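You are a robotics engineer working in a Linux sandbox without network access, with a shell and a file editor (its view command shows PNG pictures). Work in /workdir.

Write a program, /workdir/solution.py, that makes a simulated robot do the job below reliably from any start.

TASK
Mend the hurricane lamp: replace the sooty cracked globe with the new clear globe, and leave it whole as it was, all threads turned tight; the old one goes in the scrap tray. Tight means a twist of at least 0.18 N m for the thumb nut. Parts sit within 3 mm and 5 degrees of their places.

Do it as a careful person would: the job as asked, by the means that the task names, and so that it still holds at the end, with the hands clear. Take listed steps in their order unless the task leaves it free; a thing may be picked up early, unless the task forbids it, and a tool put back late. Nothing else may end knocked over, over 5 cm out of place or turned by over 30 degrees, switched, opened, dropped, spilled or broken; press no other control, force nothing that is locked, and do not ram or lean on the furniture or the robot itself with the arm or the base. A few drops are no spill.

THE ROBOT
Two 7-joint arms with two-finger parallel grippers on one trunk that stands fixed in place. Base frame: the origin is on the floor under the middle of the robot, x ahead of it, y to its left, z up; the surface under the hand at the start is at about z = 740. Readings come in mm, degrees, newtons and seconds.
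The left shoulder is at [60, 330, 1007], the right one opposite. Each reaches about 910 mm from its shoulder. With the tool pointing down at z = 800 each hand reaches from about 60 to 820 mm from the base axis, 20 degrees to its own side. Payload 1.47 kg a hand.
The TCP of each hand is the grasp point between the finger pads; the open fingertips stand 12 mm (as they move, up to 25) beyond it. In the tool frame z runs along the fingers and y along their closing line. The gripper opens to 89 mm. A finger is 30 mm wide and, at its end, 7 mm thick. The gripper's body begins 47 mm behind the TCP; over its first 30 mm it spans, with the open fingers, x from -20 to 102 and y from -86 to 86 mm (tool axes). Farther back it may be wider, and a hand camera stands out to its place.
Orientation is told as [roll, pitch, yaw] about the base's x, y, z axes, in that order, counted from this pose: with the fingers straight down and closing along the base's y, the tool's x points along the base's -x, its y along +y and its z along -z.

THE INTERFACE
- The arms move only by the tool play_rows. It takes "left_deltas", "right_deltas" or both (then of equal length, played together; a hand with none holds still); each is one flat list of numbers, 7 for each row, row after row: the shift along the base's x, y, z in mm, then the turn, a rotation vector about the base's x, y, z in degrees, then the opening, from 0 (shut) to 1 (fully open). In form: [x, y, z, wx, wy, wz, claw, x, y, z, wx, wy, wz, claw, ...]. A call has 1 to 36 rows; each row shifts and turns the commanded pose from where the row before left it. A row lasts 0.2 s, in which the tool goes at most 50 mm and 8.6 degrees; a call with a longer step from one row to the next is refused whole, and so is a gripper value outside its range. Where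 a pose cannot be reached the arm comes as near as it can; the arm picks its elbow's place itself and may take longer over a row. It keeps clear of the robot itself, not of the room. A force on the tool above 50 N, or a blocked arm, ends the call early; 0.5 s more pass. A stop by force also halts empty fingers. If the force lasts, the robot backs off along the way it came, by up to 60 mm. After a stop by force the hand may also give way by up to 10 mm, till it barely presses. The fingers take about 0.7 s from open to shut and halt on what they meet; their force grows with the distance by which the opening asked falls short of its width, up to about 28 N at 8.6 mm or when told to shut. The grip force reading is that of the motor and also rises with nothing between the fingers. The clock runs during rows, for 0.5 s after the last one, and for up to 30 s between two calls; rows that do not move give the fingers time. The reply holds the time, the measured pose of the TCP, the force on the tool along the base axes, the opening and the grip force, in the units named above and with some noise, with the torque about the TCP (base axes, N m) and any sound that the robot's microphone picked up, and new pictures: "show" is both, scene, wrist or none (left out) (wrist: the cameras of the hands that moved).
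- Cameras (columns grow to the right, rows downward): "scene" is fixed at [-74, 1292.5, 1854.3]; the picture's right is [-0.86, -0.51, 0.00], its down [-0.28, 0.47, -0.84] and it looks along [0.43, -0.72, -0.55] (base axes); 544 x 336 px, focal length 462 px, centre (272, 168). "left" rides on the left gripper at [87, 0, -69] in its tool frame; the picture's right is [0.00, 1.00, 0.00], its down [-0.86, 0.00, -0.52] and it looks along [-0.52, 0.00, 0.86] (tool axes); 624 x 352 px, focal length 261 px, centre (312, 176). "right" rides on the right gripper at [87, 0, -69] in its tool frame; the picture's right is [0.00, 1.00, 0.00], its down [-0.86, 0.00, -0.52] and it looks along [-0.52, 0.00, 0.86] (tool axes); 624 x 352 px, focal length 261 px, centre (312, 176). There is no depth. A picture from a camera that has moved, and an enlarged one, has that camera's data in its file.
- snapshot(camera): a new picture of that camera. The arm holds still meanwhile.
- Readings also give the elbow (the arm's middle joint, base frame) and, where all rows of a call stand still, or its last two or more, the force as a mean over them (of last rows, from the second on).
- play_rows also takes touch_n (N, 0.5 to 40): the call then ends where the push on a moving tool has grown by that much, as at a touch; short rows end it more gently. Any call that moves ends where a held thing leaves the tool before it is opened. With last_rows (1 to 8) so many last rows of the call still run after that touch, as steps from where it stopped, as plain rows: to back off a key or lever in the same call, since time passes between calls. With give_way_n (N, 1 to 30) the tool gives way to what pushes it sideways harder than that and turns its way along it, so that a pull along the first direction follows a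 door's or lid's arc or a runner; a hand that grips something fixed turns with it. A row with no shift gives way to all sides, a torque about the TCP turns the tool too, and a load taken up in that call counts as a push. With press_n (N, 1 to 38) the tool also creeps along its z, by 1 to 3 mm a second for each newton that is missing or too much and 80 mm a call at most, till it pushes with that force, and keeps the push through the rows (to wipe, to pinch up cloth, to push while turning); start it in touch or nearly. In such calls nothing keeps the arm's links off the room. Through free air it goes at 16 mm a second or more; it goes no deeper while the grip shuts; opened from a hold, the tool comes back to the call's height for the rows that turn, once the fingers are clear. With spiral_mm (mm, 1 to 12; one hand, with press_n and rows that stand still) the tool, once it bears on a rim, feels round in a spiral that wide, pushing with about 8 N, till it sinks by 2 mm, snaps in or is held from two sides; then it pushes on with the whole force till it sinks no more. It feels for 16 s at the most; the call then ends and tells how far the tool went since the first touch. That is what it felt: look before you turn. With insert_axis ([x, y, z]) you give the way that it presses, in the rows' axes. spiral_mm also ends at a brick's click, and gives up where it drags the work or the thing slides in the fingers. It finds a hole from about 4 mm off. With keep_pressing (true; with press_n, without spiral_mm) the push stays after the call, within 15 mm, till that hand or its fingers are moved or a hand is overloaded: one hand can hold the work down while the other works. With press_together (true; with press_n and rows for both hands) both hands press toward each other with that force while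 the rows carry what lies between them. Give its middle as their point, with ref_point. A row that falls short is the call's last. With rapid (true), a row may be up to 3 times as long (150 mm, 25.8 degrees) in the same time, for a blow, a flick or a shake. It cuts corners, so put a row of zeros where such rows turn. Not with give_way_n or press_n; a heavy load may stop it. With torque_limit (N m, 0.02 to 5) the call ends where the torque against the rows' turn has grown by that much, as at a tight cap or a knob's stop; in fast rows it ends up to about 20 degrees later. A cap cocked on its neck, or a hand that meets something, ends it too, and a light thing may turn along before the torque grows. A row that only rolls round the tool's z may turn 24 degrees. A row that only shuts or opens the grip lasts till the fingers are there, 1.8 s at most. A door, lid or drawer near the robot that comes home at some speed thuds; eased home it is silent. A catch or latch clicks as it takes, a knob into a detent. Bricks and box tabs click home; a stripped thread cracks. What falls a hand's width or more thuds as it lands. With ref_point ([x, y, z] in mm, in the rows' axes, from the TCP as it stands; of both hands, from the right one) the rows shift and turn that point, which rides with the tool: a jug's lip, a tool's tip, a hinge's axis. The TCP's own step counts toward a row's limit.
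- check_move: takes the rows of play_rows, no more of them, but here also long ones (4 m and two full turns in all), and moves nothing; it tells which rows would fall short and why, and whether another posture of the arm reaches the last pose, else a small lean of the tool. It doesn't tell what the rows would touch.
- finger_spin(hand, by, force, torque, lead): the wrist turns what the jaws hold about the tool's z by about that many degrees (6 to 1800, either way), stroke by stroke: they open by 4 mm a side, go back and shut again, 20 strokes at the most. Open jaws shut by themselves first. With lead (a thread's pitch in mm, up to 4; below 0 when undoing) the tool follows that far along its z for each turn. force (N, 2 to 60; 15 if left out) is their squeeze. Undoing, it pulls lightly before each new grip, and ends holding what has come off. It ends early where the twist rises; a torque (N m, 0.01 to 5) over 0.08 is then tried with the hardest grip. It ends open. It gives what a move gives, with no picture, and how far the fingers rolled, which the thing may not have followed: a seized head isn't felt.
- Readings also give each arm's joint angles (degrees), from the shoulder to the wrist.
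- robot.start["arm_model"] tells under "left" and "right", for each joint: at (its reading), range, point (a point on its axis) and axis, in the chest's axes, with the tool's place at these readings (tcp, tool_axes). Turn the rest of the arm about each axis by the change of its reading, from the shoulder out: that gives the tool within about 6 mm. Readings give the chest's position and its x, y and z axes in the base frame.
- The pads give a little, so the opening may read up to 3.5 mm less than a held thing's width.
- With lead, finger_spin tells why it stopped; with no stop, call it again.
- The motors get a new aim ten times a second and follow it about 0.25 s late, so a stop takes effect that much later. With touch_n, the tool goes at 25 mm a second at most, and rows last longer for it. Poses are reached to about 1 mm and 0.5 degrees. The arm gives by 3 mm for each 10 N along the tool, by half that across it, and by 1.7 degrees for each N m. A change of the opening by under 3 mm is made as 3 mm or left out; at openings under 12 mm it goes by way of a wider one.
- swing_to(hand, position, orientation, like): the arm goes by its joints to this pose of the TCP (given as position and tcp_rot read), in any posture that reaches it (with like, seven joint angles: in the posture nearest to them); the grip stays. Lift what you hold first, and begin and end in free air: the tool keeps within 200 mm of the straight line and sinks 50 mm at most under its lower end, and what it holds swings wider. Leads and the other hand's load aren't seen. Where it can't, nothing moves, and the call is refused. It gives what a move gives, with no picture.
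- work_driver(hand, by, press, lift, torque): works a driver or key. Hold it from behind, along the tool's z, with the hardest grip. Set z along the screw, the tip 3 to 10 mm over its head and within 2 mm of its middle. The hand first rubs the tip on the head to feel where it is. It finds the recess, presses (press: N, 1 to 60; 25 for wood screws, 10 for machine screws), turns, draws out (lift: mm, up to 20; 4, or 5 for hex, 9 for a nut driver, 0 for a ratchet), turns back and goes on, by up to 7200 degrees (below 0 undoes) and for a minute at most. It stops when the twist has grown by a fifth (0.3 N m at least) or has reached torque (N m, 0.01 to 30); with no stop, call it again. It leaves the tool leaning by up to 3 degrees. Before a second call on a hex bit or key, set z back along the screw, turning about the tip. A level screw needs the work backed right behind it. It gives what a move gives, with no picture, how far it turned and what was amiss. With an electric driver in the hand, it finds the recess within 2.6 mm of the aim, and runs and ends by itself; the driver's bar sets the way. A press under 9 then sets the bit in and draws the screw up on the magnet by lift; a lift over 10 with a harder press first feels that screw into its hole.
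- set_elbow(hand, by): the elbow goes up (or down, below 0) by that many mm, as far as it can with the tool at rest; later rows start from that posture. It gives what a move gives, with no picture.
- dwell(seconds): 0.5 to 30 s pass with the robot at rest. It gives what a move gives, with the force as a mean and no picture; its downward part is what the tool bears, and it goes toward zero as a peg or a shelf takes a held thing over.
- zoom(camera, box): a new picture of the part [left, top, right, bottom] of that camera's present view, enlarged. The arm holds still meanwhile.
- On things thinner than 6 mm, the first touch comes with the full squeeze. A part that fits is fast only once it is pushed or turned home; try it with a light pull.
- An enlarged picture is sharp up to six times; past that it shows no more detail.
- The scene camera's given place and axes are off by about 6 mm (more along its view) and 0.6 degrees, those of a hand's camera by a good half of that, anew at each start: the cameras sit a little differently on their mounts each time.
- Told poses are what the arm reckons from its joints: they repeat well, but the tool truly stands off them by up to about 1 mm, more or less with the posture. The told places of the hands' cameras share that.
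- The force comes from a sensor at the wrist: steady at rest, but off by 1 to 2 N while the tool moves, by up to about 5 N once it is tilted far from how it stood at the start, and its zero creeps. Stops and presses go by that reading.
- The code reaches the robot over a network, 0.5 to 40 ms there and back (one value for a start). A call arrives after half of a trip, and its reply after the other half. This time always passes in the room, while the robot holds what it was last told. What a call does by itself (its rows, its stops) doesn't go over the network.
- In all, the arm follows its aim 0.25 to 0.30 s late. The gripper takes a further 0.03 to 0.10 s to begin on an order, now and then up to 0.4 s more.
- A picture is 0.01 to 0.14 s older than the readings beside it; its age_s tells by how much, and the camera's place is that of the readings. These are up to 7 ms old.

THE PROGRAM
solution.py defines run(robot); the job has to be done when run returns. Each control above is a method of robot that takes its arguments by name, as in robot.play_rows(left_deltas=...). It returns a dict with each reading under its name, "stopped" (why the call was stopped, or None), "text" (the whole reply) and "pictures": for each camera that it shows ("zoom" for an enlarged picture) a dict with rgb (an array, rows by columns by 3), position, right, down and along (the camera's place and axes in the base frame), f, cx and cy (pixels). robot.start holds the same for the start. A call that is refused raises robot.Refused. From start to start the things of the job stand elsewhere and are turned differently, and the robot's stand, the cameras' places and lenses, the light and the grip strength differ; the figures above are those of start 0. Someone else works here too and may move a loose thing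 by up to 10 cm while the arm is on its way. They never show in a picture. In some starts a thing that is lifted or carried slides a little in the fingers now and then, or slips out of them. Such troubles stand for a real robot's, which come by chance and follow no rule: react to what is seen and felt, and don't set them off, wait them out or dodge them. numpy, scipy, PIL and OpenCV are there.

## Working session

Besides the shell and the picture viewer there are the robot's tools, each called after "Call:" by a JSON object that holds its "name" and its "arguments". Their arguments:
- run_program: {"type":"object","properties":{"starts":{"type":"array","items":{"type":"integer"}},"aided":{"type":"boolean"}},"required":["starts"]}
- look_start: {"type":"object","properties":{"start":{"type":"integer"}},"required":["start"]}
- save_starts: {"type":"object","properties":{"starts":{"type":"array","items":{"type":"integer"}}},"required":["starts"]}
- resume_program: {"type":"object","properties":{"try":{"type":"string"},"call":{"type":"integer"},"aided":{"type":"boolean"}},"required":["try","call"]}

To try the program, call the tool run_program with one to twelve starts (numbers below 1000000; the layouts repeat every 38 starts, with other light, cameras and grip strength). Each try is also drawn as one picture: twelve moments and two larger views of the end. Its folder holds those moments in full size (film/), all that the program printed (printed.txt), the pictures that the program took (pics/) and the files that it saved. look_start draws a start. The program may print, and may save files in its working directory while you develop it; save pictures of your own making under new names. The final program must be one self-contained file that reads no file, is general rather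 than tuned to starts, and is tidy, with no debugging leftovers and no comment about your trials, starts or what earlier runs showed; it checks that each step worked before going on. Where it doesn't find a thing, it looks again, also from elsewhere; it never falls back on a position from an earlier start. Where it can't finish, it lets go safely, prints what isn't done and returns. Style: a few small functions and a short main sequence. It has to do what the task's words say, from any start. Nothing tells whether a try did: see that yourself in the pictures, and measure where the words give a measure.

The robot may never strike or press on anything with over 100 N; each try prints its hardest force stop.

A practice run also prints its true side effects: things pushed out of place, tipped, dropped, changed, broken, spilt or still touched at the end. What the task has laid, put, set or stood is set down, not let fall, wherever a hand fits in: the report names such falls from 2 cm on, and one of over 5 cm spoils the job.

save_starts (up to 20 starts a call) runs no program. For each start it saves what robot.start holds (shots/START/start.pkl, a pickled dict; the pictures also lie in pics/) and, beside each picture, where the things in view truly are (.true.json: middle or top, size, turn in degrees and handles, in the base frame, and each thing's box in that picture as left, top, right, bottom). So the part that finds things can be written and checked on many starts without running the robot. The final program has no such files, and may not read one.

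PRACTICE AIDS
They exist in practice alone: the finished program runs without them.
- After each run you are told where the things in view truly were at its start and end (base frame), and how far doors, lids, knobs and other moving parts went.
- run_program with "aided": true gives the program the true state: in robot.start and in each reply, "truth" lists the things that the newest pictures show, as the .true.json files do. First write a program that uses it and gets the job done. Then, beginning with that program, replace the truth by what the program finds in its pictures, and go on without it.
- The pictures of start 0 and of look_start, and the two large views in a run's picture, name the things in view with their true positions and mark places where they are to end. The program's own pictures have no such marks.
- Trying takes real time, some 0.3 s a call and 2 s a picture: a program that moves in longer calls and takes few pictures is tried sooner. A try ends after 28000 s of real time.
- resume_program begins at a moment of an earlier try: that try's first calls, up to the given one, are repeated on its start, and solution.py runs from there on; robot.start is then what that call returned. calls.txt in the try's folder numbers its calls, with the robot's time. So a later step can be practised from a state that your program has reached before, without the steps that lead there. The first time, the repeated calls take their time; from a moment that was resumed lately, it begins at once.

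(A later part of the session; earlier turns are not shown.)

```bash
    bench.place_lamp(np.mean(tops, 0), bearing(tops[0] - tops[1]))
    return view


def nut_top(view, guess):
    foot, _, score = NUT.find([view], guess, 18)
    if score < 0.5:
        raise Setback("a thumb nut is not where it was")
    return fit_circle(view, "gold", foot + NUT_HEIGHT * UP, 12.6)[0]


def pinpoint(bench, hand, part, stance):
    """Bring the open hand close over a part and measure where it stands."""
    hand.open(part.width + 18)
    rise = 35 if part in bench.nuts else 70 if part is bench.crown else 50
    travel(bench, hand, grip_point(part, part.foot, stance) - rise * axes_of(stance)[:, 2], stance)
    view = hand.look()
    shape = RIM if part.fitted and part.bulk is GLOBE_BULK else part.shape
    foot, yaw, score = shape.find([view], part.foot, 12)
    if score < 0.3:
        raise Setback(f"the {part.name} is not where it was")
    if part in bench.nuts:
        foot = nut_top(hand.zoom(view, foot + NUT_HEIGHT * UP, 30), foot)
    elif part is bench.crown:
        part.yaw += wrap(yaw - part.yaw, 180)
        holes = [foot + side * POST_RADIUS * unit(part.yaw) + 13 * UP for side in (1, -1)]
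        view = hand.zoom(view, holes, 15)
        holes = [fit_circle(view, "light", hole, 3.9, edge=-1)[0] for hole in holes]
        foot, part.yaw = np.mean(holes, 0), part.yaw + wrap(bearing(holes[0] - holes[1]) - part.yaw)
    elif hand is bench.left:
        rim = foot + GLOBE_HEIGHT * UP
        foot = fit_circle(hand.zoom(view, rim, 35), "light", rim, 25.7, edge=0)[0]
    else:
        return
    part.foot = at(foot, part.foot[2])


# ---------------------------------------------------------------- handling

def pick(bench, hand, part, stance, lift):
    hand.open(part.width + 18)
    point = grip_point(part, part.foot, stance)
    hand.move(hand.within_reach(point - 32 * axes_of(stance)[:, 2], stance), stance, step=15)
    hand.creep(point)
    hand.grasp(part)
    hand.take(part)
    part.fitted = False
    hand.move(hand.aim + lift * UP, step=8)


def set_down(bench, hand, foot, stance):
    """Stand the load at `foot`, let go and draw back."""
    part, point = hand.load, hand.carrying_to(foot, stance)
    part.yaw += stance[0] - hand.stance[0]
    travel(bench, hand, point + 12 * UP, stance)
    if abs(hand.lower(point)) > 5:
        raise Setback(f"the {part.name} does not come to rest where it should")
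    let_go(hand, foot[2])


def let_go(hand, level):
    part = hand.load
    hand.release()
    part.foot[2] = level
    hand.move(hand.within_reach(hand.aim - 55 * hand.axes[:, 2], hand.stance), step=15)


def put_aside(bench, hand):
    part = hand.load
    if part.spot is None:
        part.spot = free_spot(bench, hand, part)
    stance = best_stance(bench, hand, part, part.spot, hand.stance[1])
    if stance is None:
        raise Setback(f"the place for the {part.name} is blocked")
    set_down(bench, hand, part.spot, stance)


def gate(bench, hand, stance, toward):
    """The point beside the lamp, between its posts, through which a globe goes in or out."""
    points = [hand.carrying_to(at(bench.lamp.foot + 118 * unit(bench.lamp.yaw + turn), GLOBE_SEAT + 58), stance)
              for turn in (90, -90)]
    return min(points, key=lambda p: apart(p, toward) + 20 * apart(p, hand.within_reach(p, stance)))


# ---------------------------------------------------------------- the steps

def get_bearings(bench):
    calibrate(bench)
    take_stock(bench)


def remove_nut(bench, nut):
    if not nut.fitted:
        return
    hand = bench.left
    pinpoint(bench, hand, nut, hand.facing(nut.foot))
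    hand.swivel_to(-160)
    hand.settle(at(nut.foot, NUT_SEAT + 43))
    hand.creep(at(hand.aim, NUT_SEAT + nut.hold))
    for stroke in range(1, 14):
        hand.grasp(nut)
        hand.roll(320, 0.5)
        if stroke >= 8 and not holds_fast(hand):
            break
        hand.open(36)
        hand.roll(-320, min(LOOSE_NUT + 0.2, NUT_SEAT + 0.89 * stroke) + nut.hold - hand.aim[2])
        hand.settle(at(nut.foot, hand.aim[2]))
    else:
        raise Setback("a thumb nut does not come off")
    nut.foot, nut.fitted = hand.pos - (nut.hold + 0.5) * UP, False
    hand.take(nut)
    hand.move(hand.within_reach(hand.aim + 14 * UP, hand.stance), step=4)
    put_aside(bench, hand)


def holds_fast(hand):
    """Pull lightly at what is in the fingers; go back if it does not give."""
    hand.move(hand.aim, rest=2)
    start, before = hand.aim, hand.force[2]
    hand.move(start + 3 * UP, step=1.5, rest=3)
    fast = before - hand.force[2] > 1.5 and hand.force[2] < -1.5
    if fast:
        hand.move(start, step=1.5)
    return fast


def remove_crown(bench):
    hand, crown = bench.left, bench.crown
    if crown.fitted:
        measure_lamp(bench)
        crown.end = wrap(crown.yaw - hand.outward(crown.foot)) 
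        stance = hand.facing(crown.foot, wrap(crown.yaw - hand.outward(crown.foot), 180))
        hand.open(crown.width + 18)
        travel(bench, hand, at(crown.foot, HIGH), stance)
        pick(bench, hand, crown, stance, 26)
        put_aside(bench, hand)


def scrap_old_globe(bench):
    old, tray = bench.old, bench.tray
    if old.fitted or apart(old.foot, tray.foot) > 45:
        hand, start, end = plan_carry(bench, [bench.left, bench.right], old, at(tray.foot, TRAY_FLOOR))
        if hand is bench.right:
            pinpoint(bench, bench.left, old, plan_carry(bench, [bench.left], old, old.foot)[1])
            park(bench, bench.left)
        pinpoint(bench, hand, old, start)
        from_lamp = old.fitted
        pick(bench, hand, old, start, 58 if from_lamp else 12)
        if from_lamp:
            hand.move(hand.within_reach(gate(bench, hand, start, tray.foot), start), step=15)
        travel(bench, hand, hand.carrying_to(at(tray.foot, TABLE + 36), end), end)
        foot, _, score = TRAY.find([hand.look()], tray.foot, 130)
        if score < 0.15:
            raise Setback("the scrap tray is not where it was")
        if apart(foot, tray.foot) > 25:
            tray.foot = foot
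            travel(bench, hand, hand.carrying_to(at(tray.foot, TABLE + 36), end), end)
        point = hand.carrying_to(at(tray.foot, TRAY_FLOOR), end)
        hand.move(point + 12 * UP, step=8)
        if abs(hand.lower(point)) > 5:
            raise Setback("the old globe does not come to rest in the tray")
        let_go(hand, TRAY_FLOOR)
        if OLD_GLOBE.find([hand.look()], old.foot, 15)[2] < 0.15:
            raise Setback("the old globe does not stand in the tray")
    park(bench, bench.right)


def fit_new_globe(bench):
    hand, new, lamp = bench.left, bench.new, bench.lamp
    if not new.fitted:
        measure_lamp(bench)
        _, start, end = plan_carry(bench, [hand], new, bench.seat(new))
        pinpoint(bench, hand, new, start)
        pick(bench, hand, new, start, 12)
        entry = gate(bench, hand, end, new.foot)
        travel(bench, hand, at(entry, hand.aim[2]), end)
        hand.move(hand.within_reach(entry, end), step=18)
        hand.move(hand.carrying_to(bench.seat(new) + 58 * UP, end), step=15)
        centre, _, score = GALLERY.find([hand.look()], lamp.foot, 6)
        if score < 0.3:
            raise Setback("the lamp is not where it was")
        seat_globe(bench, hand)
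    for _ in range(3):
        view = measure_lamp(bench)
        foot, _, score = RIM.find([view], bench.seat(new), 8)
        rim, _ = fit_circle(view, "light", foot + GLOBE_HEIGHT * UP, 25.7, edge=0)
        if apart(rim, lamp.foot) < 1.5:
            return
        new.foot = at(rim, GLOBE_SEAT)
        stance = plan_carry(bench, [hand], new, new.foot)[1]
        travel(bench, hand, at(lamp.foot, HIGH), stance)
        pick(bench, hand, new, stance, 5)
        seat_globe(bench, hand)
    raise Setback("the new globe does not stand in the middle of the lamp")


def seat_globe(bench, hand):
    point = hand.carrying_to(bench.seat(bench.new), hand.stance)
    hand.settle(at(point, min(hand.aim[2], point[2] + 20)))
    if abs(hand.lower(at(hand.aim, point[2]))) > 5:
        raise Setback("the new globe does not go down into its seat")
    bench.new.fitted = True
    let_go(hand, GLOBE_SEAT)


def fit_crown(bench):
    hand, crown, lamp = bench.left, bench.crown, bench.lamp
    if not crown.fitted:
        measure_lamp(bench)
        swivel = wrap(crown.yaw - hand.outward(crown.foot), 180)
        stance = best_stance(bench, hand, crown, crown.foot, 0, [s for s in (swivel, swivel - 180, swivel + 180) if abs(s) < 160])
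        if stance is None:
            raise Setback("the crown is hemmed in")
        pinpoint(bench, hand, crown, stance)
        stance[0] += wrap(crown.yaw - stance[0], 180)
        pick(bench, hand, crown, stance, 12)
        stance = hand.facing(lamp.foot, wrap(lamp.yaw - hand.outward(lamp.foot), 180))
        point = hand.carrying_to(bench.seat(crown), stance)
        travel(bench, hand, point + 30 * UP, stance)
        view = hand.look()
        hole = hand.pos + hand.axes @ (hand.load_foot + [POST_RADIUS, 0, -13])
        hand.zoom(view, hole, 20)
        hand.settle(point + 22 * UP)
        if abs(hand.lower(at(hand.aim, point[2]))) > 3:
            raise Setback("the crown does not go down over the studs")
        crown.fitted = True
        let_go(hand, CROWN_SEAT)
    measure_lamp(bench)


def start_nut(bench, nut):
    hand = bench.left
    if nut.fitted:
        return
    stance = best_stance(bench, hand, nut, nut.foot, 0)
    if stance is None:
        raise Setback("a thumb nut is hemmed in")
    pinpoint(bench, hand, nut, stance)
    pick(bench, hand, nut, stance, 12)
    post = bench.post(nut)
    stance = hand.facing(post, 150)
    travel(bench, hand, at(post, LOOSE_NUT + nut.hold + 28), stance)
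    held = hand.pos + hand.axes @ hand.load_foot
    view = hand.zoom(hand.look(), [held + NUT_HEIGHT * UP, at(post, STUD_TIP)], 18)
    tip = stud_tip(view, post)
    tip = fit_circle(view, "light", tip, 2.0)[0]
    top, radius = fit_circle(view, "gold", held + NUT_HEIGHT * UP, 12.6)
    point = at(tip - (top - hand.pos), LOOSE_NUT + nut.hold)
    hand.settle(point + 10 * UP)
    if hand.lower(at(hand.aim, point[2]), 2) > 2.5:
        raise Setback("a thumb nut does not go onto its stud")
    hand.load, nut.fitted, nut.turned = None, True, 0
    nut.foot = at(tip, NUT_SEAT)
    hand.move(hand.aim, press_n=3, rest=1)
    run_down(hand, nut, 2)
    hand.open(40)
    hand.move(hand.within_reach(hand.aim + 40 * UP, hand.stance), step=15)


def nut_level(nut):
    return max(NUT_SEAT, LOOSE_NUT - nut.turned / 360)


def run_down(hand, nut, strokes):
    """Turn the gripped nut down, stroke by stroke; True once it meets resistance."""
    for stroke in range(strokes):
        if stroke:
            hand.open(36)
            hand.swivel_to(150)
            hand.settle(at(nut.foot, nut_level(nut) + nut.hold))
            hand.grasp(nut)
        before = hand.stance[0]
        free = hand.roll(-300, -1.0, turn=24 if nut.turned < 1400 else 6, torque_limit=0.1)
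        nut.turned += before - hand.stance[0]
        if not free:
            return True
    return False


def steady_lamp(bench):
    """Hold the lamp down with the right fingertips on the shoulder of its tank."""
    hand, lamp, rated = bench.right, bench.lamp, []
    columns = bench.columns()
    for corner, swivel, lean, spin in product((45, 135, 225, 315), range(-45, 46, 15), (55, 62, 70), (-90, 90)):
        tip = lamp.foot + 52 * unit(lamp.yaw + corner) + 38 * UP
        stance = np.array([hand.outward(tip) + swivel, lean, spin])
        along = axes_of(stance)[:, 2]
        point = tip - tip_length(0) * along + 22 * UP
        if hand.spare_reach(point - 25 * UP, stance) > 8:
            room = min(hand.clearance(point - back * along, stance, columns, 0) for back in (0, 40, 80))
            rated.append((min(room, 18) - abs(swivel) / 15 - lean / 20, room, point, stance))
    _, room, point, stance = max(rated, key=lambda entry: entry[0], default=(0, 0, None, None))
    if room < 3:
        raise Setback("the right hand cannot get at the lamp")
    park(bench, bench.left)
    hand.open(0)
    travel(bench, hand, point - 80 * axes_of(stance)[:, 2], stance)
    bench.steadied = True
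    hand.creep(point)
    if abs(hand.lower(point - 20 * UP, 6)) > 9:
        raise Setback("the right hand missed the lamp")
    hand.move(hand.aim, press_n=12, insert_axis=[0, 0, -1], keep_pressing=True, rest=2)


def free_lamp(bench):
    hand = bench.right
    if bench.steadied:
        bench.steadied = False
        hand.move(hand.aim + 20 * UP, step=8)
        hand.move(hand.aim - 80 * hand.axes[:, 2])
    park(bench, hand)


def tighten_nut(bench, nut):
    hand = bench.left
    if not bench.steadied:
        steady_lamp(bench)
    nut.foot = at(bench.post(nut), nut_level(nut))
    pinpoint(bench, hand, nut, hand.facing(nut.foot))
    hand.swivel_to(150)
    hand.settle(nut.foot + (nut.hold + 16) * UP)
    hand.creep(at(hand.aim, nut.foot[2] + nut.hold))
    hand.grasp(nut)
    if not run_down(hand, nut, 9):
        raise Setback("a thumb nut turns without end")
    hand.open(36)
    hand.swivel_to(40)
    hand.settle(at(nut.foot, NUT_SEAT + nut.hold))
    hand.move(hand.aim, rest=2)
    slack, twists = hand.twist, []
    hand.grasp(nut)
    while len(twists) < 25 and max(twists, default=0) < 1.5 * TIGHT:
        hand.roll(-2, rest=2)
        twists.append(hand.twist - slack)
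    hand.open(40)
    hand.move(hand.within_reach(hand.aim + 45 * UP, hand.stance), step=15)
    if max(twists) < 1.15 * TIGHT:
        raise Setback("a thumb nut does not come tight")


def finish(bench):
    free_lamp(bench)
    measure_lamp(bench)
    park(bench, bench.left)


# ---------------------------------------------------------------- the job

def stand_clear(bench):
    """Put down whatever is held and take both hands up."""
    for hand in (bench.left, bench.right):
        if hand.load:
            hand.move(hand.within_reach(hand.aim + 25 * UP, hand.stance), step=8)
            put_aside(bench, hand)
        elif hand.stance is not None and not (hand is bench.right and bench.steadied):
            hand.open(max(40, hand.gap + 10))
            hand.move(hand.within_reach(at(hand.aim, max(hand.aim[2], HIGH)), hand.stance), step=15)
    free_lamp(bench)


def persist(bench, step, *arguments):
    """Do a step; after a setback look over the table afresh and try again."""
    for attempt in range(5):
        try:
            if attempt or not bench.views:
                stand_clear(bench)
                survey(bench)
                if step is not get_bearings:
                    take_stock(bench)
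            step(bench, *arguments)
            return True
        except Setback as setback:
            print(f"{step.__name__.replace('_', ' ')}: {setback}")
    return False


def run(robot):
    bench = Bench(robot)
    steps = [(get_bearings,), *((remove_nut, nut) for nut in bench.nuts), (remove_crown,),
             (scrap_old_globe,), (fit_new_globe,), (fit_crown,), *((start_nut, nut) for nut in bench.nuts),
             *((tighten_nut, nut) for nut in bench.nuts), (finish,)]
    while steps and persist(bench, *steps[0]):
        steps.pop(0)
    if steps:
        persist(bench, stand_clear)
        print("Not done:", ", ".join(step[0].__name__.replace("_", " ") for step in steps))
    else:
        print("The lamp is mended.")
E
cat > hooks.py <<'E'

# ---- dev hooks
import pickle, traceback, builtins, functools
_LOG=open('log.txt','w');_SH=[];_ST={'t':0,'depth':0,'truth':None,'where':[]}
def _f(x):
    if isinstance(x,np.ndarray): return str(np.round(x,2).tolist()) if x.size<=9 else 'arr'
    if isinstance(x,(float,np.floating)): return '%.3g'%x if abs(x)<10 else '%.1f'%x
    if isinstance(x,(tuple,list)): return '('+','.join(_f(y) for y in x)+')' if len(x)<=30 else '..'
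    if isinstance(x,Thing): return x.name
    if isinstance(x,Hand): return x.side[0].upper()
    if isinstance(x,Shape): return next(k for k,v in globals().items() if v is x)
    if isinstance(x,(View,Bench)): return '_'
    return getattr(x,'__name__',str(x))
def _log(*a): builtins.print('%6.1f'%_ST['t'],' '*_ST['depth'],*a,file=_LOG,flush=True)
def print(*a): builtins.print(*a);_log('PRINT',*a)
def _wrap(f,enter=False,state=False):
    @functools.wraps(f)
    def g(*a,**k):
        nm=f.__name__;ar=' '.join(s for s in map(_f,a) if s not in('_','(_)'))
        if enter: _log('>',nm,ar);_ST['depth']+=1;_ST['where'].append(nm)
        try: r=f(*a,**k)
        except Setback as e:
            if not enter: _log('!',nm,ar,e)
            raise
        finally:
            if enter: _ST['depth']-=1;_ST['where'].pop()
        if not enter:
            h=a[0]
            _log(nm,ar,'->',_f(r),*(['pos',_f(h.pos),'F',_f(h.force),'tw',_f(h.twist),'gap',h.gap,'J',_ST.get(h.side)] if state else []))
        return r
    return g
for _n in 'survey calibrate take_stock search measure_lamp pinpoint pick set_down put_aside remove_nut remove_crown scrap_old_globe fit_new_globe seat_globe fit_crown start_nut run_down steady_lamp tighten_nut finish stand_clear stand_up fetch'.split():
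    if _n in globals(): globals()[_n]=_wrap(globals()[_n],True)
for _n in 'fit_circle stud_tip free_spot plan_carry still_on_lamp holds_fast'.split():
    if _n in globals(): globals()[_n]=_wrap(globals()[_n])
Shape.find=_wrap(Shape.find);Bench.place_lamp=_wrap(Bench.place_lamp)
for _n in 'lower grasp settle roll creep'.split(): setattr(Hand,_n,_wrap(getattr(Hand,_n),state=True))
_call=Hand.call
def _c(self,control,**k):
    r=_call(self,control,**k)
    _ST['n']=_ST.get('n',0)+1
    if 'time_s' in r: _ST['t']=r['time_s']
    if self.side+'_joint angles' in r: _ST[self.side]=[round(x) for x in r[self.side+'_joint angles']]
    if r.get('stopped') and 'asked' not in r['stopped'] or 'heard' in r['text']: _log('STOP call',_ST['n'],r.get('stopped'),[l for l in r['text'].split('\n') if 'heard' in l],_f(np.array(r[self.side+'_position'])))
    if control in('snapshot','zoom'):
        p=dict(list(r['pictures'].values())[0]);p['rgb']=cv2.imencode('.png',p['rgb'])[1]
        _SH.append(dict(tag='/'.join(_ST['where']),pic=p,truth=r.get('truth'),pos=self.pos,axes=self.axes,gap=float(self.gap),gain=self.gain,mount=self.mount,side=self.side,zoom=control=='zoom',call=_ST['n']))
        tr=' '.join('%s%s%s'%(t['name'].split()[-1 if 'globe' not in t['name'] else 0][:5],[round(x) for x in t.get('centre')]+[round(t['yaw'])],'T%d'%t['tilt'] if t.get('tilt') else '') for t in r.get('truth') or [] if 'centre' in t and any(w in t['name'] for w in('lamp','globe','nut','scrap'))) if control=='snapshot' else ''
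        _log('PIC',len(_SH)-1,'call',_ST['n'],control,tr.replace(', ',','))
    return r
Hand.call=_c
_run=run
def run(robot):
    try: _run(robot)
    except Exception: _log(traceback.format_exc());raise
    finally: pickle.dump(_SH,open('shots.pkl','wb'))
E
cat > mk.sh <<'E'
#!/bin/bash
cd /workdir; cat p0.py p1.py p2.py p3.py > final.py; cat final.py hooks.py $1 > solution.py; python -m pyflakes final.py 2>/dev/null; python -c "import ast;ast.parse(open('solution.py').read())"; wc -l final.py
E
chmod +x mk.sh; ./mk.sh
```

```text
1045 final.py
```

Call:
{"name": "run_program", "arguments": {"starts": [38,41,47], "aided": true}}

```text
start 38: the program ran to its end; ended at 952 s after 614 calls; force stops 0; side effects: none; picture: runs/016_start38/film.png
truly, at the start (base frame, mm): lamp tank middle [490.0, 167.0, 831.0], turned -62.0 degrees; clear globe middle [505.0, 8.0, 795.0], turned -102.0 degrees; lamp crown middle [490.0, 167.0, 934.0], turned -62.0 degrees; thumb nut middle [458.0, 227.0, 918.0], turned -62.0 degrees; thumb nut middle [521.0, 107.0, 918.0], turned -62.0 degrees; sooty cracked globe middle [490.0, 167.0, 851.0], turned -62.0 degrees; scrap tray top [722.0, -61.0, 744.0], turned -85.0 degrees
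truly, at the end (base frame, mm): lamp tank middle [500.0, 173.0, 831.0], turned -66.0 degrees; clear globe middle [501.0, 173.0, 851.0], turned -100.0 degrees; lamp crown middle [501.0, 172.0, 934.0], turned -66.0 degrees; thumb nut middle [472.0, 235.0, 918.0], turned -103.0 degrees; thumb nut middle [528.0, 111.0, 918.0], turned -103.0 degrees; sooty cracked globe middle [715.0, -57.0, 799.0], turned -119.0 degrees; perch ring middle [615.0, 520.0, 746.0], turned -90.0 degrees
start nut: an outline is not clear in the picture
tighten nut: the thumb nut is not where it was
tighten nut: the right hand fell short
finish: the right hand fell short
The lamp is mended.

start 41: the program ran to its end; ended at 362 s after 241 calls; force stops 0; side effects: hurr crown is still touched; picture: runs/016_start41/film.png
truly, at the start (base frame, mm): lamp tank middle [513.0, 157.0, 831.0], turned -129.0 degrees; clear globe middle [378.0, -26.0, 795.0], turned 63.0 degrees; lamp crown middle [513.0, 157.0, 934.0], turned -129.0 degrees; thumb nut middle [556.0, 210.0, 918.0], turned -129.0 degrees; thumb nut middle [469.0, 105.0, 918.0], turned -129.0 degrees; sooty cracked globe middle [513.0, 157.0, 851.0], turned -129.0 degrees; scrap tray top [603.0, -135.0, 744.0], turned -148.0 degrees; scrap tray middle [603.0, -135.0, 752.0], turned -148.0 degrees; perch ring middle [565.0, 470.0, 746.0], turned -90.0 degrees
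truly, at the end (base frame, mm): lamp tank middle [512.0, 156.0, 831.0], turned -127.0 degrees; clear globe middle [378.0, -26.0, 795.0], turned 63.0 degrees; lamp crown middle [330.0, 442.0, 781.0], turned -155.0 degrees; thumb nut middle [361.0, 210.0, 747.0], turned 51.0 degrees; thumb nut middle [431.0, 299.0, 747.0], turned 115.0 degrees; sooty cracked globe middle [512.0, 157.0, 851.0], turned -128.0 degrees; scrap tray top [603.0, -135.0, 744.0], turned -148.0 degrees; perch ring middle [565.0, 470.0, 746.0], turned -90.0 degrees; feeder dish middle [555.0, 710.0, 800.0], turned -90.0 degrees; hanging eye middle [720.0, 440.0, 764.0], turned -90.0 degrees; ant moat middle [730.0, 530.0, 752.0], turned -90.0 degrees; spacer tube middle [710.0, 610.0, 757.0], turned -90.0 degrees
remove crown: the crown does not come to rest where it should
remove crown: the crown does not come to rest where it should
remove crown: the crown does not come to rest where it should
remove crown: the crown does not come to rest where it should
remove crown: the crown does not come to rest where it should
stand clear: the crown does not come to rest where it should
stand clear: the crown does not come to rest where it should
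stand clear: the crown does not come to rest where it should
stand clear: the crown does not come to rest where it should
stand clear: the crown does not come to rest where it should
Not done: remove crown, scrap old globe, fit new globe, fit crown, start nut, start nut, tighten nut, tighten nut, finish

start 47: the program ran to its end; ended at 609 s after 387 calls; force stops 0; side effects: none; picture: runs/016_start47/film.png
truly, at the start (base frame, mm): lamp tank middle [670.0, 351.0, 831.0], turned -178.0 degrees; clear globe middle [465.0, 152.0, 795.0], turned 36.0 degrees; lamp crown middle [670.0, 351.0, 934.0], turned -178.0 degrees; thumb nut middle [738.0, 353.0, 918.0], turned -178.0 degrees; thumb nut middle [602.0, 348.0, 918.0], turned -178.0 degrees; sooty cracked globe middle [670.0, 351.0, 851.0], turned -178.0 degrees; scrap tray top [726.0, 186.0, 744.0], turned 88.0 degrees
truly, at the end (base frame, mm): lamp tank middle [669.0, 349.0, 831.0], turned -177.0 degrees; clear globe middle [498.0, 141.0, 795.0], turned 37.0 degrees; lamp crown middle [372.0, 341.0, 776.0], turned -178.0 degrees; thumb nut middle [509.0, 409.0, 747.0], turned 50.0 degrees; thumb nut middle [511.0, 280.0, 747.0], turned 13.0 degrees; sooty cracked globe middle [728.0, 173.0, 799.0], turned 169.0 degrees; scrap tray middle [726.0, 186.0, 752.0], turned 88.0 degrees; leaflet middle [941.0, 229.0, 873.0], turned -87.0 degrees
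fit new globe: the left hand fell short
fit new globe: the left hand fell short
fit new globe: the left hand fell short
fit new globe: the left hand fell short
fit new globe: the left hand fell short
Not done: fit new globe, fit crown, start nut, start nut, tighten nut, tighten nut, finish
```

```bash
cd /workdir; cut -c1-200 runs/016_start38/log.txt | grep -v " roll \| settle \| grasp " | head -150
```

```text
   0.0  > stand_clear 
   3.6  > survey 
   7.2   PIC 0 call 3 snapshot tank[490,167,831,-62] clear[505,8,795,-102] crown[490,167,934,-62] nut[458,227,918,-62] nut[521,107,918,-62] sooty[490,167,851,-62]
   9.3   PIC 1 call 6 snapshot tank[490,167,831,-62] clear[505,8,795,-102] crown[490,167,934,-62] nut[458,227,918,-62] nut[521,107,918,-62] sooty[490,167,851,-62]
  12.9   PIC 2 call 9 snapshot tank[490,167,831,-62] clear[505,8,795,-102] crown[490,167,934,-62] nut[458,227,918,-62] nut[521,107,918,-62] sooty[490,167,851,-62]
  15.1   PIC 3 call 12 snapshot tank[490,167,831,-62] clear[505,8,795,-102] crown[490,167,934,-62] nut[458,227,918,-62] nut[521,107,918,-62] sooty[490,167,851,-62]
  15.1   find TANK (_,_,_,_) [560.0, 170.0, 740.0] 520 -> ([488.0, 167.0, 740.0],0,0.657)
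  15.1   find NUTS (_,_,_,_) [488.0, 167.0, 740.0] 15 -> ([486.5, 168.5, 740.0],117.0,0.96)
  15.1   place_lamp [486.5, 168.5, 740.0] 117.0 -> None
  15.1  > calibrate 
  19.9   PIC 4 call 16 snapshot tank[490,167,831,-62] clear[505,8,795,-102] crown[490,167,934,-62] nut[458,227,918,-62] nut[521,107,918,-62] sooty[490,167,851,-62]
  19.9   find NUT [517.37, 107.91, 911.0] 20 -> ([518.37, 106.91, 911.0],0,0.99)
  19.9   fit_circle gold [518.37, 106.91, 925.0] 12.6 -> ([518.45, 106.88, 925.0],13.2)
  19.9   find NUT [455.63, 229.09, 911.0] 20 -> ([454.63, 228.09, 911.0],0,0.99)
  19.9   fit_circle gold [454.63, 228.09, 925.0] 12.6 -> ([454.46, 228.62, 925.0],13.2)
  21.0   PIC 5 call 18 snapshot tank[490,167,831,-62] clear[505,8,795,-102] crown[490,167,934,-62] nut[458,227,918,-62] nut[521,107,918,-62] sooty[490,167,851,-62] tray[722,-61,752,-85]
  21.0   find NUT [517.37, 107.91, 911.0] 20 -> ([518.37, 105.91, 911.0],0,0.99)
  21.0   fit_circle gold [518.37, 105.91, 925.0] 12.6 -> ([518.82, 106.59, 925.0],13.1)
  21.0   find NUT [455.63, 229.09, 911.0] 20 -> ([454.63, 228.09, 911.0],0,0.99)
  21.0   fit_circle gold [454.63, 228.09, 925.0] 12.6 -> ([454.49, 228.66, 925.0],13.3)
  24.0   PIC 6 call 20 snapshot tank[490,167,831,-62] clear[505,8,795,-102] crown[490,167,934,-62] nut[458,227,918,-62] nut[521,107,918,-62] sooty[490,167,851,-62]
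  24.0   find NUT [517.37, 107.91, 911.0] 20 -> ([523.37, 100.91, 911.0],0,0.893)
  24.0   fit_circle gold [523.37, 100.91, 925.0] 12.6 -> ([523.02, 101.83, 925.0],13.5)
  24.0   find NUT [455.63, 229.09, 911.0] 20 -> ([458.63, 224.09, 911.0],0,0.987)
  24.0   fit_circle gold [458.63, 224.09, 925.0] 12.6 -> ([458.75, 223.99, 925.0],13.1)
  24.9   PIC 7 call 22 snapshot tank[490,167,831,-62] clear[505,8,795,-102] crown[490,167,934,-62] nut[458,227,918,-62] nut[521,107,918,-62] sooty[490,167,851,-62]
  24.9   find NUT [517.37, 107.91, 911.0] 20 -> ([522.37, 99.91, 911.0],0,0.718)
  24.9   find NUT [455.63, 229.09, 911.0] 20 -> ([458.63, 223.09, 911.0],0,0.99)
  24.9   fit_circle gold [458.63, 223.09, 925.0] 12.6 -> ([458.58, 223.81, 925.0],13.2)
  29.1   PIC 8 call 24 snapshot tank[490,167,831,-62] clear[505,8,795,-102] crown[490,167,934,-62] nut[458,227,918,-62] nut[521,107,918,-62] sooty[490,167,851,-62]
  29.1   find NUT [517.37, 107.91, 911.0] 20 -> ([517.37, 107.91, 911.0],0,0.636)
  29.1   find NUT [455.63, 229.09, 911.0] 20 -> ([455.63, 230.09, 911.0],0,0.99)
  29.1   fit_circle gold [455.63, 230.09, 925.0] 12.6 -> ([455.61, 230.18, 925.0],13.2)
  33.3   PIC 9 call 26 snapshot tank[490,167,831,-62] clear[505,8,795,-102] crown[490,167,934,-62] nut[458,227,918,-62] nut[521,107,918,-62] sooty[490,167,851,-62]
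  33.3   find NUT [517.37, 107.91, 911.0] 20 -> ([527.37, 106.91, 911.0],0,0.99)
  33.3   fit_circle gold [527.37, 106.91, 925.0] 12.6 -> ([527.72, 106.73, 925.0],13.2)
  33.3   find NUT [455.63, 229.09, 911.0] 20 -> ([463.63, 229.09, 911.0],0,0.99)
  33.3   fit_circle gold [463.63, 229.09, 925.0] 12.6 -> ([463.42, 228.96, 925.0],13.2)
  34.2   PIC 10 call 28 snapshot tank[490,167,831,-62] clear[505,8,795,-102] crown[490,167,934,-62] nut[458,227,918,-62] nut[521,107,918,-62] sooty[490,167,851,-62]
  34.2   find NUT [517.37, 107.91, 911.0] 20 -> ([527.37, 106.91, 911.0],0,0.99)
  34.2   fit_circle gold [527.37, 106.91, 925.0] 12.6 -> ([527.13, 106.77, 925.0],13.2)
  34.2   find NUT [455.63, 229.09, 911.0] 20 -> ([462.63, 229.09, 911.0],0,0.99)
  34.2   fit_circle gold [462.63, 229.09, 925.0] 12.6 -> ([462.96, 228.95, 925.0],13.3)
  34.2   place_lamp [490.52, 167.63] -62.4 -> None
  34.2  > take_stock 
  34.2   > search scrap tray
  34.2   > search new globe
  34.2  > remove_nut thumb nut
  34.2   > pinpoint L thumb nut [-25.73, 0.0, 0.0]
  42.3    PIC 11 call 32 snapshot tank[490,167,831,-62] clear[505,8,795,-102] crown[490,167,934,-62] nut[458,227,918,-62] nut[521,107,918,-62] sooty[490,167,851,-62] tray[722,-61,752,-85]
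  42.3    find NUT [522.05, 107.38, 911.0] 12 -> ([521.05, 107.38, 911.0],0,0.988)
  42.3    PIC 12 call 33 zoom 
  42.3    find NUT [521.05, 107.38, 911.0] 18 -> ([522.05, 106.38, 911.0],0,0.96)
  42.3    fit_circle gold [522.05, 106.38, 925.0] 12.6 -> ([522.0, 107.13, 925.0],12.8)
  49.0   creep L [521.81, 106.63, 938.0] -> None pos [522.0, 106.6, 937.8] F [-0.1, 0.1, 0.4] tw 0 gap 43.5 J [-2, 11, 30, 110, -6, 60, -155]
 136.8   holds_fast L -> False
 138.2   > put_aside L
 138.2    free_spot L thumb nut -> [340.0, 230.0, 740.0]
 138.2    > set_down L [340.0, 230.0, 740.0] [-59.65, 0.0, 0.0]
 152.1     lower L [340.0, 230.0, 767.5] -> -2 pos [340.8, 230.8, 765.5] F [-0.1, 0.0, 0.4] tw 0 gap 24.0 J [39, -6, -21, 164, -5, 21, -36]
 154.4  > remove_nut thumb nut
 154.4   > pinpoint L thumb nut [-14.36, 0.0, 0.0]
 160.4    PIC 13 call 109 snapshot tank[483,162,831,-54] clear[505,8,795,-102] crown[483,162,934,-54] nut[443,217,918,-54] nut[340,231,747,100] sooty[483,163,851,-53]
 160.4    find NUT [458.99, 227.88, 911.0] 12 -> ([448.99, 221.88, 911.0],0,0.471)
 160.4    PIC 14 call 110 zoom 
 160.4    find NUT [448.99, 221.88, 911.0] 18 -> ([443.99, 218.88, 911.0],0,0.949)
 160.4    fit_circle gold [443.99, 218.88, 925.0] 12.6 -> ([443.05, 217.94, 925.0],13.0)
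 167.2   creep L [442.55, 218.44, 938.0] -> None pos [442.5, 218.4, 938.2] F [0.1, 0.2, 0.3] tw 0 gap 43.5 J [44, -13, -27, 134, -7, 58, -152]
 254.7   holds_fast L -> False
 256.1   > put_aside L
 256.1    free_spot L thumb nut -> [340.0, 110.0, 740.0]
 256.1    > set_down L [340.0, 110.0, 740.0] [-38.16, 0.0, 0.0]
 268.8     lower L [339.92, 110.06, 767.5] -> -1.7 pos [340.3, 109.9, 765.8] F [-0.2, 0.5, 0.4] tw 0.01 gap 23.7 J [44, 4, -6, 153, 1, 23, -1]
 271.1  > remove_crown 
 271.1   > measure_lamp 
 275.5    PIC 15 call 183 snapshot tank[483,163,831,-53] clear[505,8,795,-102] crown[483,163,934,-53] nut[340,110,747,121] nut[340,231,747,100] sooty[483,164,851,-52] tray[722,-61,752,-85]
 275.5    PIC 16 call 184 zoom 
 275.5    find POSTS [490.52, 167.63, 740.0] 12 -> ([483.02, 164.63, 740.0],127.5,0.986)
 275.5    stud_tip [524.42, 110.68, 740.0] -> [524.25, 109.41, 922.0]
 275.5    stud_tip [441.63, 218.58, 740.0] -> [442.68, 218.78, 922.0]
 275.5    place_lamp [483.47, 164.1, 922.0] -53.3 -> None
 279.7   > pick L crown [-53.28, 0.0, 0.0] 26
 283.5    creep L [483.47, 164.1, 947.0] -> None pos [483.9, 163.7, 946.1] F [-0.1, 0.2, 0.2] tw 0 gap 61.4 J [29, -1, -7, 122, 0, 59, -31]
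 286.6   > put_aside L
 286.6    free_spot L crown -> [400.0, 400.0, 740.0]
 286.6    > set_down L [400.0, 400.0, 740.0] [11.63, 0.0, 0.0]
 296.1     lower L [400.65, 400.16, 789.1] -> 2.8 pos [402.0, 400.8, 791.9] F [0.3, 0.0, 0.6] tw 0 gap 43.2 J [12, -2, -24, 153, -2, 29, 1]
 298.4  > scrap_old_globe 
 298.4   plan_carry (L,R) old globe [716.0, -58.0, 744.0] -> (R,[89.4, 4.0, 0.0],[22.52, 4.0, 0.0])
 298.4   plan_carry (L) old globe [483.47, 164.1, 796.0] -> (L,[-21.39, 0.0, 0.0],[-21.39, 0.0, 0.0])
 298.4   > pinpoint L old globe [-21.39, 0.0, 0.0]
 304.1    PIC 17 call 202 snapshot tank[483,163,831,-53] clear[505,8,795,-102] crown[402,403,776,8] nut[340,110,747,121] nut[340,231,747,100] sooty[483,164,851,-52] tray[722,-61,752,-85]
 304.1    find RIM [483.47, 164.1, 796.0] 12 -> ([483.47, 164.1, 796.0],0,0.47)
 304.1    PIC 18 call 203 zoom 
 304.1    fit_circle light [483.47, 164.1, 906.0] 25.7 -> ([483.85, 164.54, 906.0],25.8)
 308.4   > pinpoint R old globe [89.4, 4.0, 0.0]
 315.4    PIC 19 call 210 snapshot tank[483,163,831,-53] clear[505,8,795,-102] crown[402,403,776,8] nut[340,110,747,121] nut[340,231,747,100] sooty[483,164,851,-52] tray[722,-61,752,-85]
 315.4    find RIM [483.85, 164.54, 796.0] 12 -> ([483.85, 167.04, 796.0],0,0.636)
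 315.4   > pick R old globe [89.4, 4.0, 0.0] 58
 319.1    creep R [483.85, 164.12, 911.99] -> None pos [483.3, 163.9, 911.2] F [-0.3, 0.1, 0.0] tw -0.01 gap 72.0 J [43, 36, 8, 76, -2, 65, -39]
 332.2   PIC 20 call 220 snapshot tank[483,163,831,-53] clear[505,8,795,-102] crown[402,403,776,8] nut[340,110,747,121] nut[340,231,747,100] sooty[714,-57,831,-119] tray[722,-61,752,-85]
 332.2   find TRAY [716.0, -58.0, 740.0] 130 -> ([731.0, -58.0, 740.0],5,0.404)
 336.7   lower R [715.19, -57.74, 859.4] -> 0.00078 pos [715.3, -57.5, 859.4] F [-0.3, 0.1, 0.5] tw -0.02 gap 53.1 J [25, 54, -4, 55, 4, 67, -2]
 339.0   PIC 21 call 225 snapshot tank[483,163,831,-53] clear[505,8,795,-102] crown[402,403,776,8] nut[340,110,747,121] nut[340,231,747,100] sooty[715,-57,799,-119] tray[722,-61,752,-85]
 339.0   find OLD_GLOBE [716.22, -57.49, 744.0] 15 -> ([719.97, -57.49, 744.0],0,0.544)
 344.3  > fit_new_globe 
 344.3   > measure_lamp 
 348.3    PIC 22 call 230 snapshot tank[483,163,831,-53] clear[505,8,795,-102] crown[402,403,776,8] nut[340,110,747,121] nut[340,231,747,100] sooty[715,-57,799,-119] tray[722,-61,752,-85]
 348.3    PIC 23 call 231 zoom 
 348.3    find POSTS [483.47, 164.1, 740.0] 12 -> ([483.47, 164.1, 740.0],126.0,0.993)
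 348.3    stud_tip [523.44, 109.08, 740.0] -> [524.4, 109.25, 922.0]
 348.3    stud_tip [443.5, 219.11, 740.0] -> [442.59, 218.82, 922.0]
 348.3    place_lamp [483.5, 164.03, 922.0] -53.3 -> None
 348.3   plan_carry (L) new globe [483.5, 164.03, 796.0] -> (L,[-35.54, 0.0, 0.0],[-21.4, 0.0, 0.0])
 348.3   > pinpoint L new globe [-35.54, 0.0, 0.0]
 353.5    PIC 24 call 235 snapshot tank[483,163,831,-53] clear[505,8,795,-102] crown[402,403,776,8] nut[340,110,747,121] nut[340,231,747,100] sooty[715,-57,799,-119] tray[722,-61,752,-85]
 353.5    find NEW_GLOBE [506.25, 11.25, 740.0] 12 -> ([506.25, 8.75, 740.0],0,0.805)
 353.5    PIC 25 call 236 zoom 
 353.5    fit_circle light [506.25, 8.75, 850.0] 25.7 -> ([505.77, 8.87, 850.0],26.0)
 353.5   > pick L new globe [-35.54, 0.0, 0.0] 12
 357.4    creep L [505.77, 8.87, 856.0] -> None pos [506.3, 8.9, 855.0] F [0.4, 0.5, 0.2] tw 0.01 gap 72.0 J [26, 23, 11, 107, -5, 51, 4]
 366.4   PIC 26 call 245 snapshot tank[483,163,831,-53] clear[483,164,908,-88] crown[402,403,776,8] nut[340,110,747,121] nut[340,231,747,100] sooty[715,-57,799,-119] tray[722,-61,752,-85]
 366.4   find GALLERY [483.5, 164.03, 740.0] 6 -> ([483.5, 164.03, 740.0],0,0.614)
 366.4   > seat_globe L
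 372.2    lower L [483.62, 164.21, 911.4] -> 0.4 pos [484.2, 164.2, 911.8] F [0.5, 0.6, 0.3] tw 0 gap 53.8 J [18, 1, 4, 125, 0, 54, 0]
 374.6   > measure_lamp 
 377.9    PIC 27 call 252 snapshot tank[483,163,831,-53] clear[484,164,851,-88] crown[402,403,776,8] nut[340,110,747,121] nut[340,231,747,100] sooty[715,-57,799,-119] tray[722,-61,752,-85]
 377.9    PIC 28 call 253 zoom 
 377.9    find POSTS [483.5, 164.03, 740.0] 12 -> ([483.5, 164.03, 740.0],127.5,0.993)
 377.9    stud_tip [524.89, 110.08, 740.0] -> [524.35, 108.68, 922.0]
 377.9    stud_tip [442.1, 217.98, 740.0] -> [442.59, 218.57, 922.0]
 377.9    place_lamp [483.47, 163.62, 922.0] -53.4 -> None
 377.9   find RIM [483.47, 163.62, 796.0] 8 -> ([484.72, 164.87, 796.0],0,0.853)
 377.9   fit_circle light [484.72, 164.87, 906.0] 25.7 -> ([484.33, 164.42, 906.0],26.0)
 377.9  > fit_crown 
 377.9   > measure_lamp 
 377.9    PIC 29 call 254 snapshot tank[483,163,831,-53] clear[484,164,851,-88] crown[402,403,776,8] nut[340,110,747,121] nut[340,231,747,100] sooty[715,-57,799,-119] tray[722,-61,752,-85]
 377.9    PIC 30 call 255 zoom 
 377.9    find POSTS [483.47, 163.62, 740.0] 12 -> ([483.47, 163.62, 740.0],126.0,0.993)
 377.9    stud_tip [523.44, 108.61, 740.0] -> [524.35, 108.79, 922.0]
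 377.9    stud_tip [443.5, 218.64, 740.0] -> [442.4, 218.58, 922.0]
 377.9    place_lamp [483.37, 163.68, 922.0] -53.3 -> None
 377.9   > pinpoint L crown [11.63, 0.0, 0.0]
 383.4    PIC 31 call 259 snapshot tank[483,163,831,-53] clear[484,164,851,-88] crown[402,403,776,8] nut[340,110,747,121] nut[340,231,747,100] sooty[715,-57,799,-119]
 383.4    find CROWN [401.18, 400.61, 740.0] 12 -> ([403.18, 402.61, 740.0],9,0.871)
 383.4    PIC 32 call 260 zoom 
 383.4    fit_circle light [470.34, 413.25, 753.0] 3.9 -> ([469.72, 413.16, 753.0],3.81)
 383.4    fit_circle light [336.02, 391.97, 753.0] 3.9 -> ([334.7, 393.37, 753.0],3.76)
 383.4   > pick L crown [8.34, 0.0, 0.0] 12
 387.6    creep L [402.21, 403.26, 789.0] -> None pos [402.5, 403.0, 788.8] F [0.5, 0.6, 0.2] tw 0 gap 62.1 J [6, -2, -18, 153, -1, 28, -3]
```

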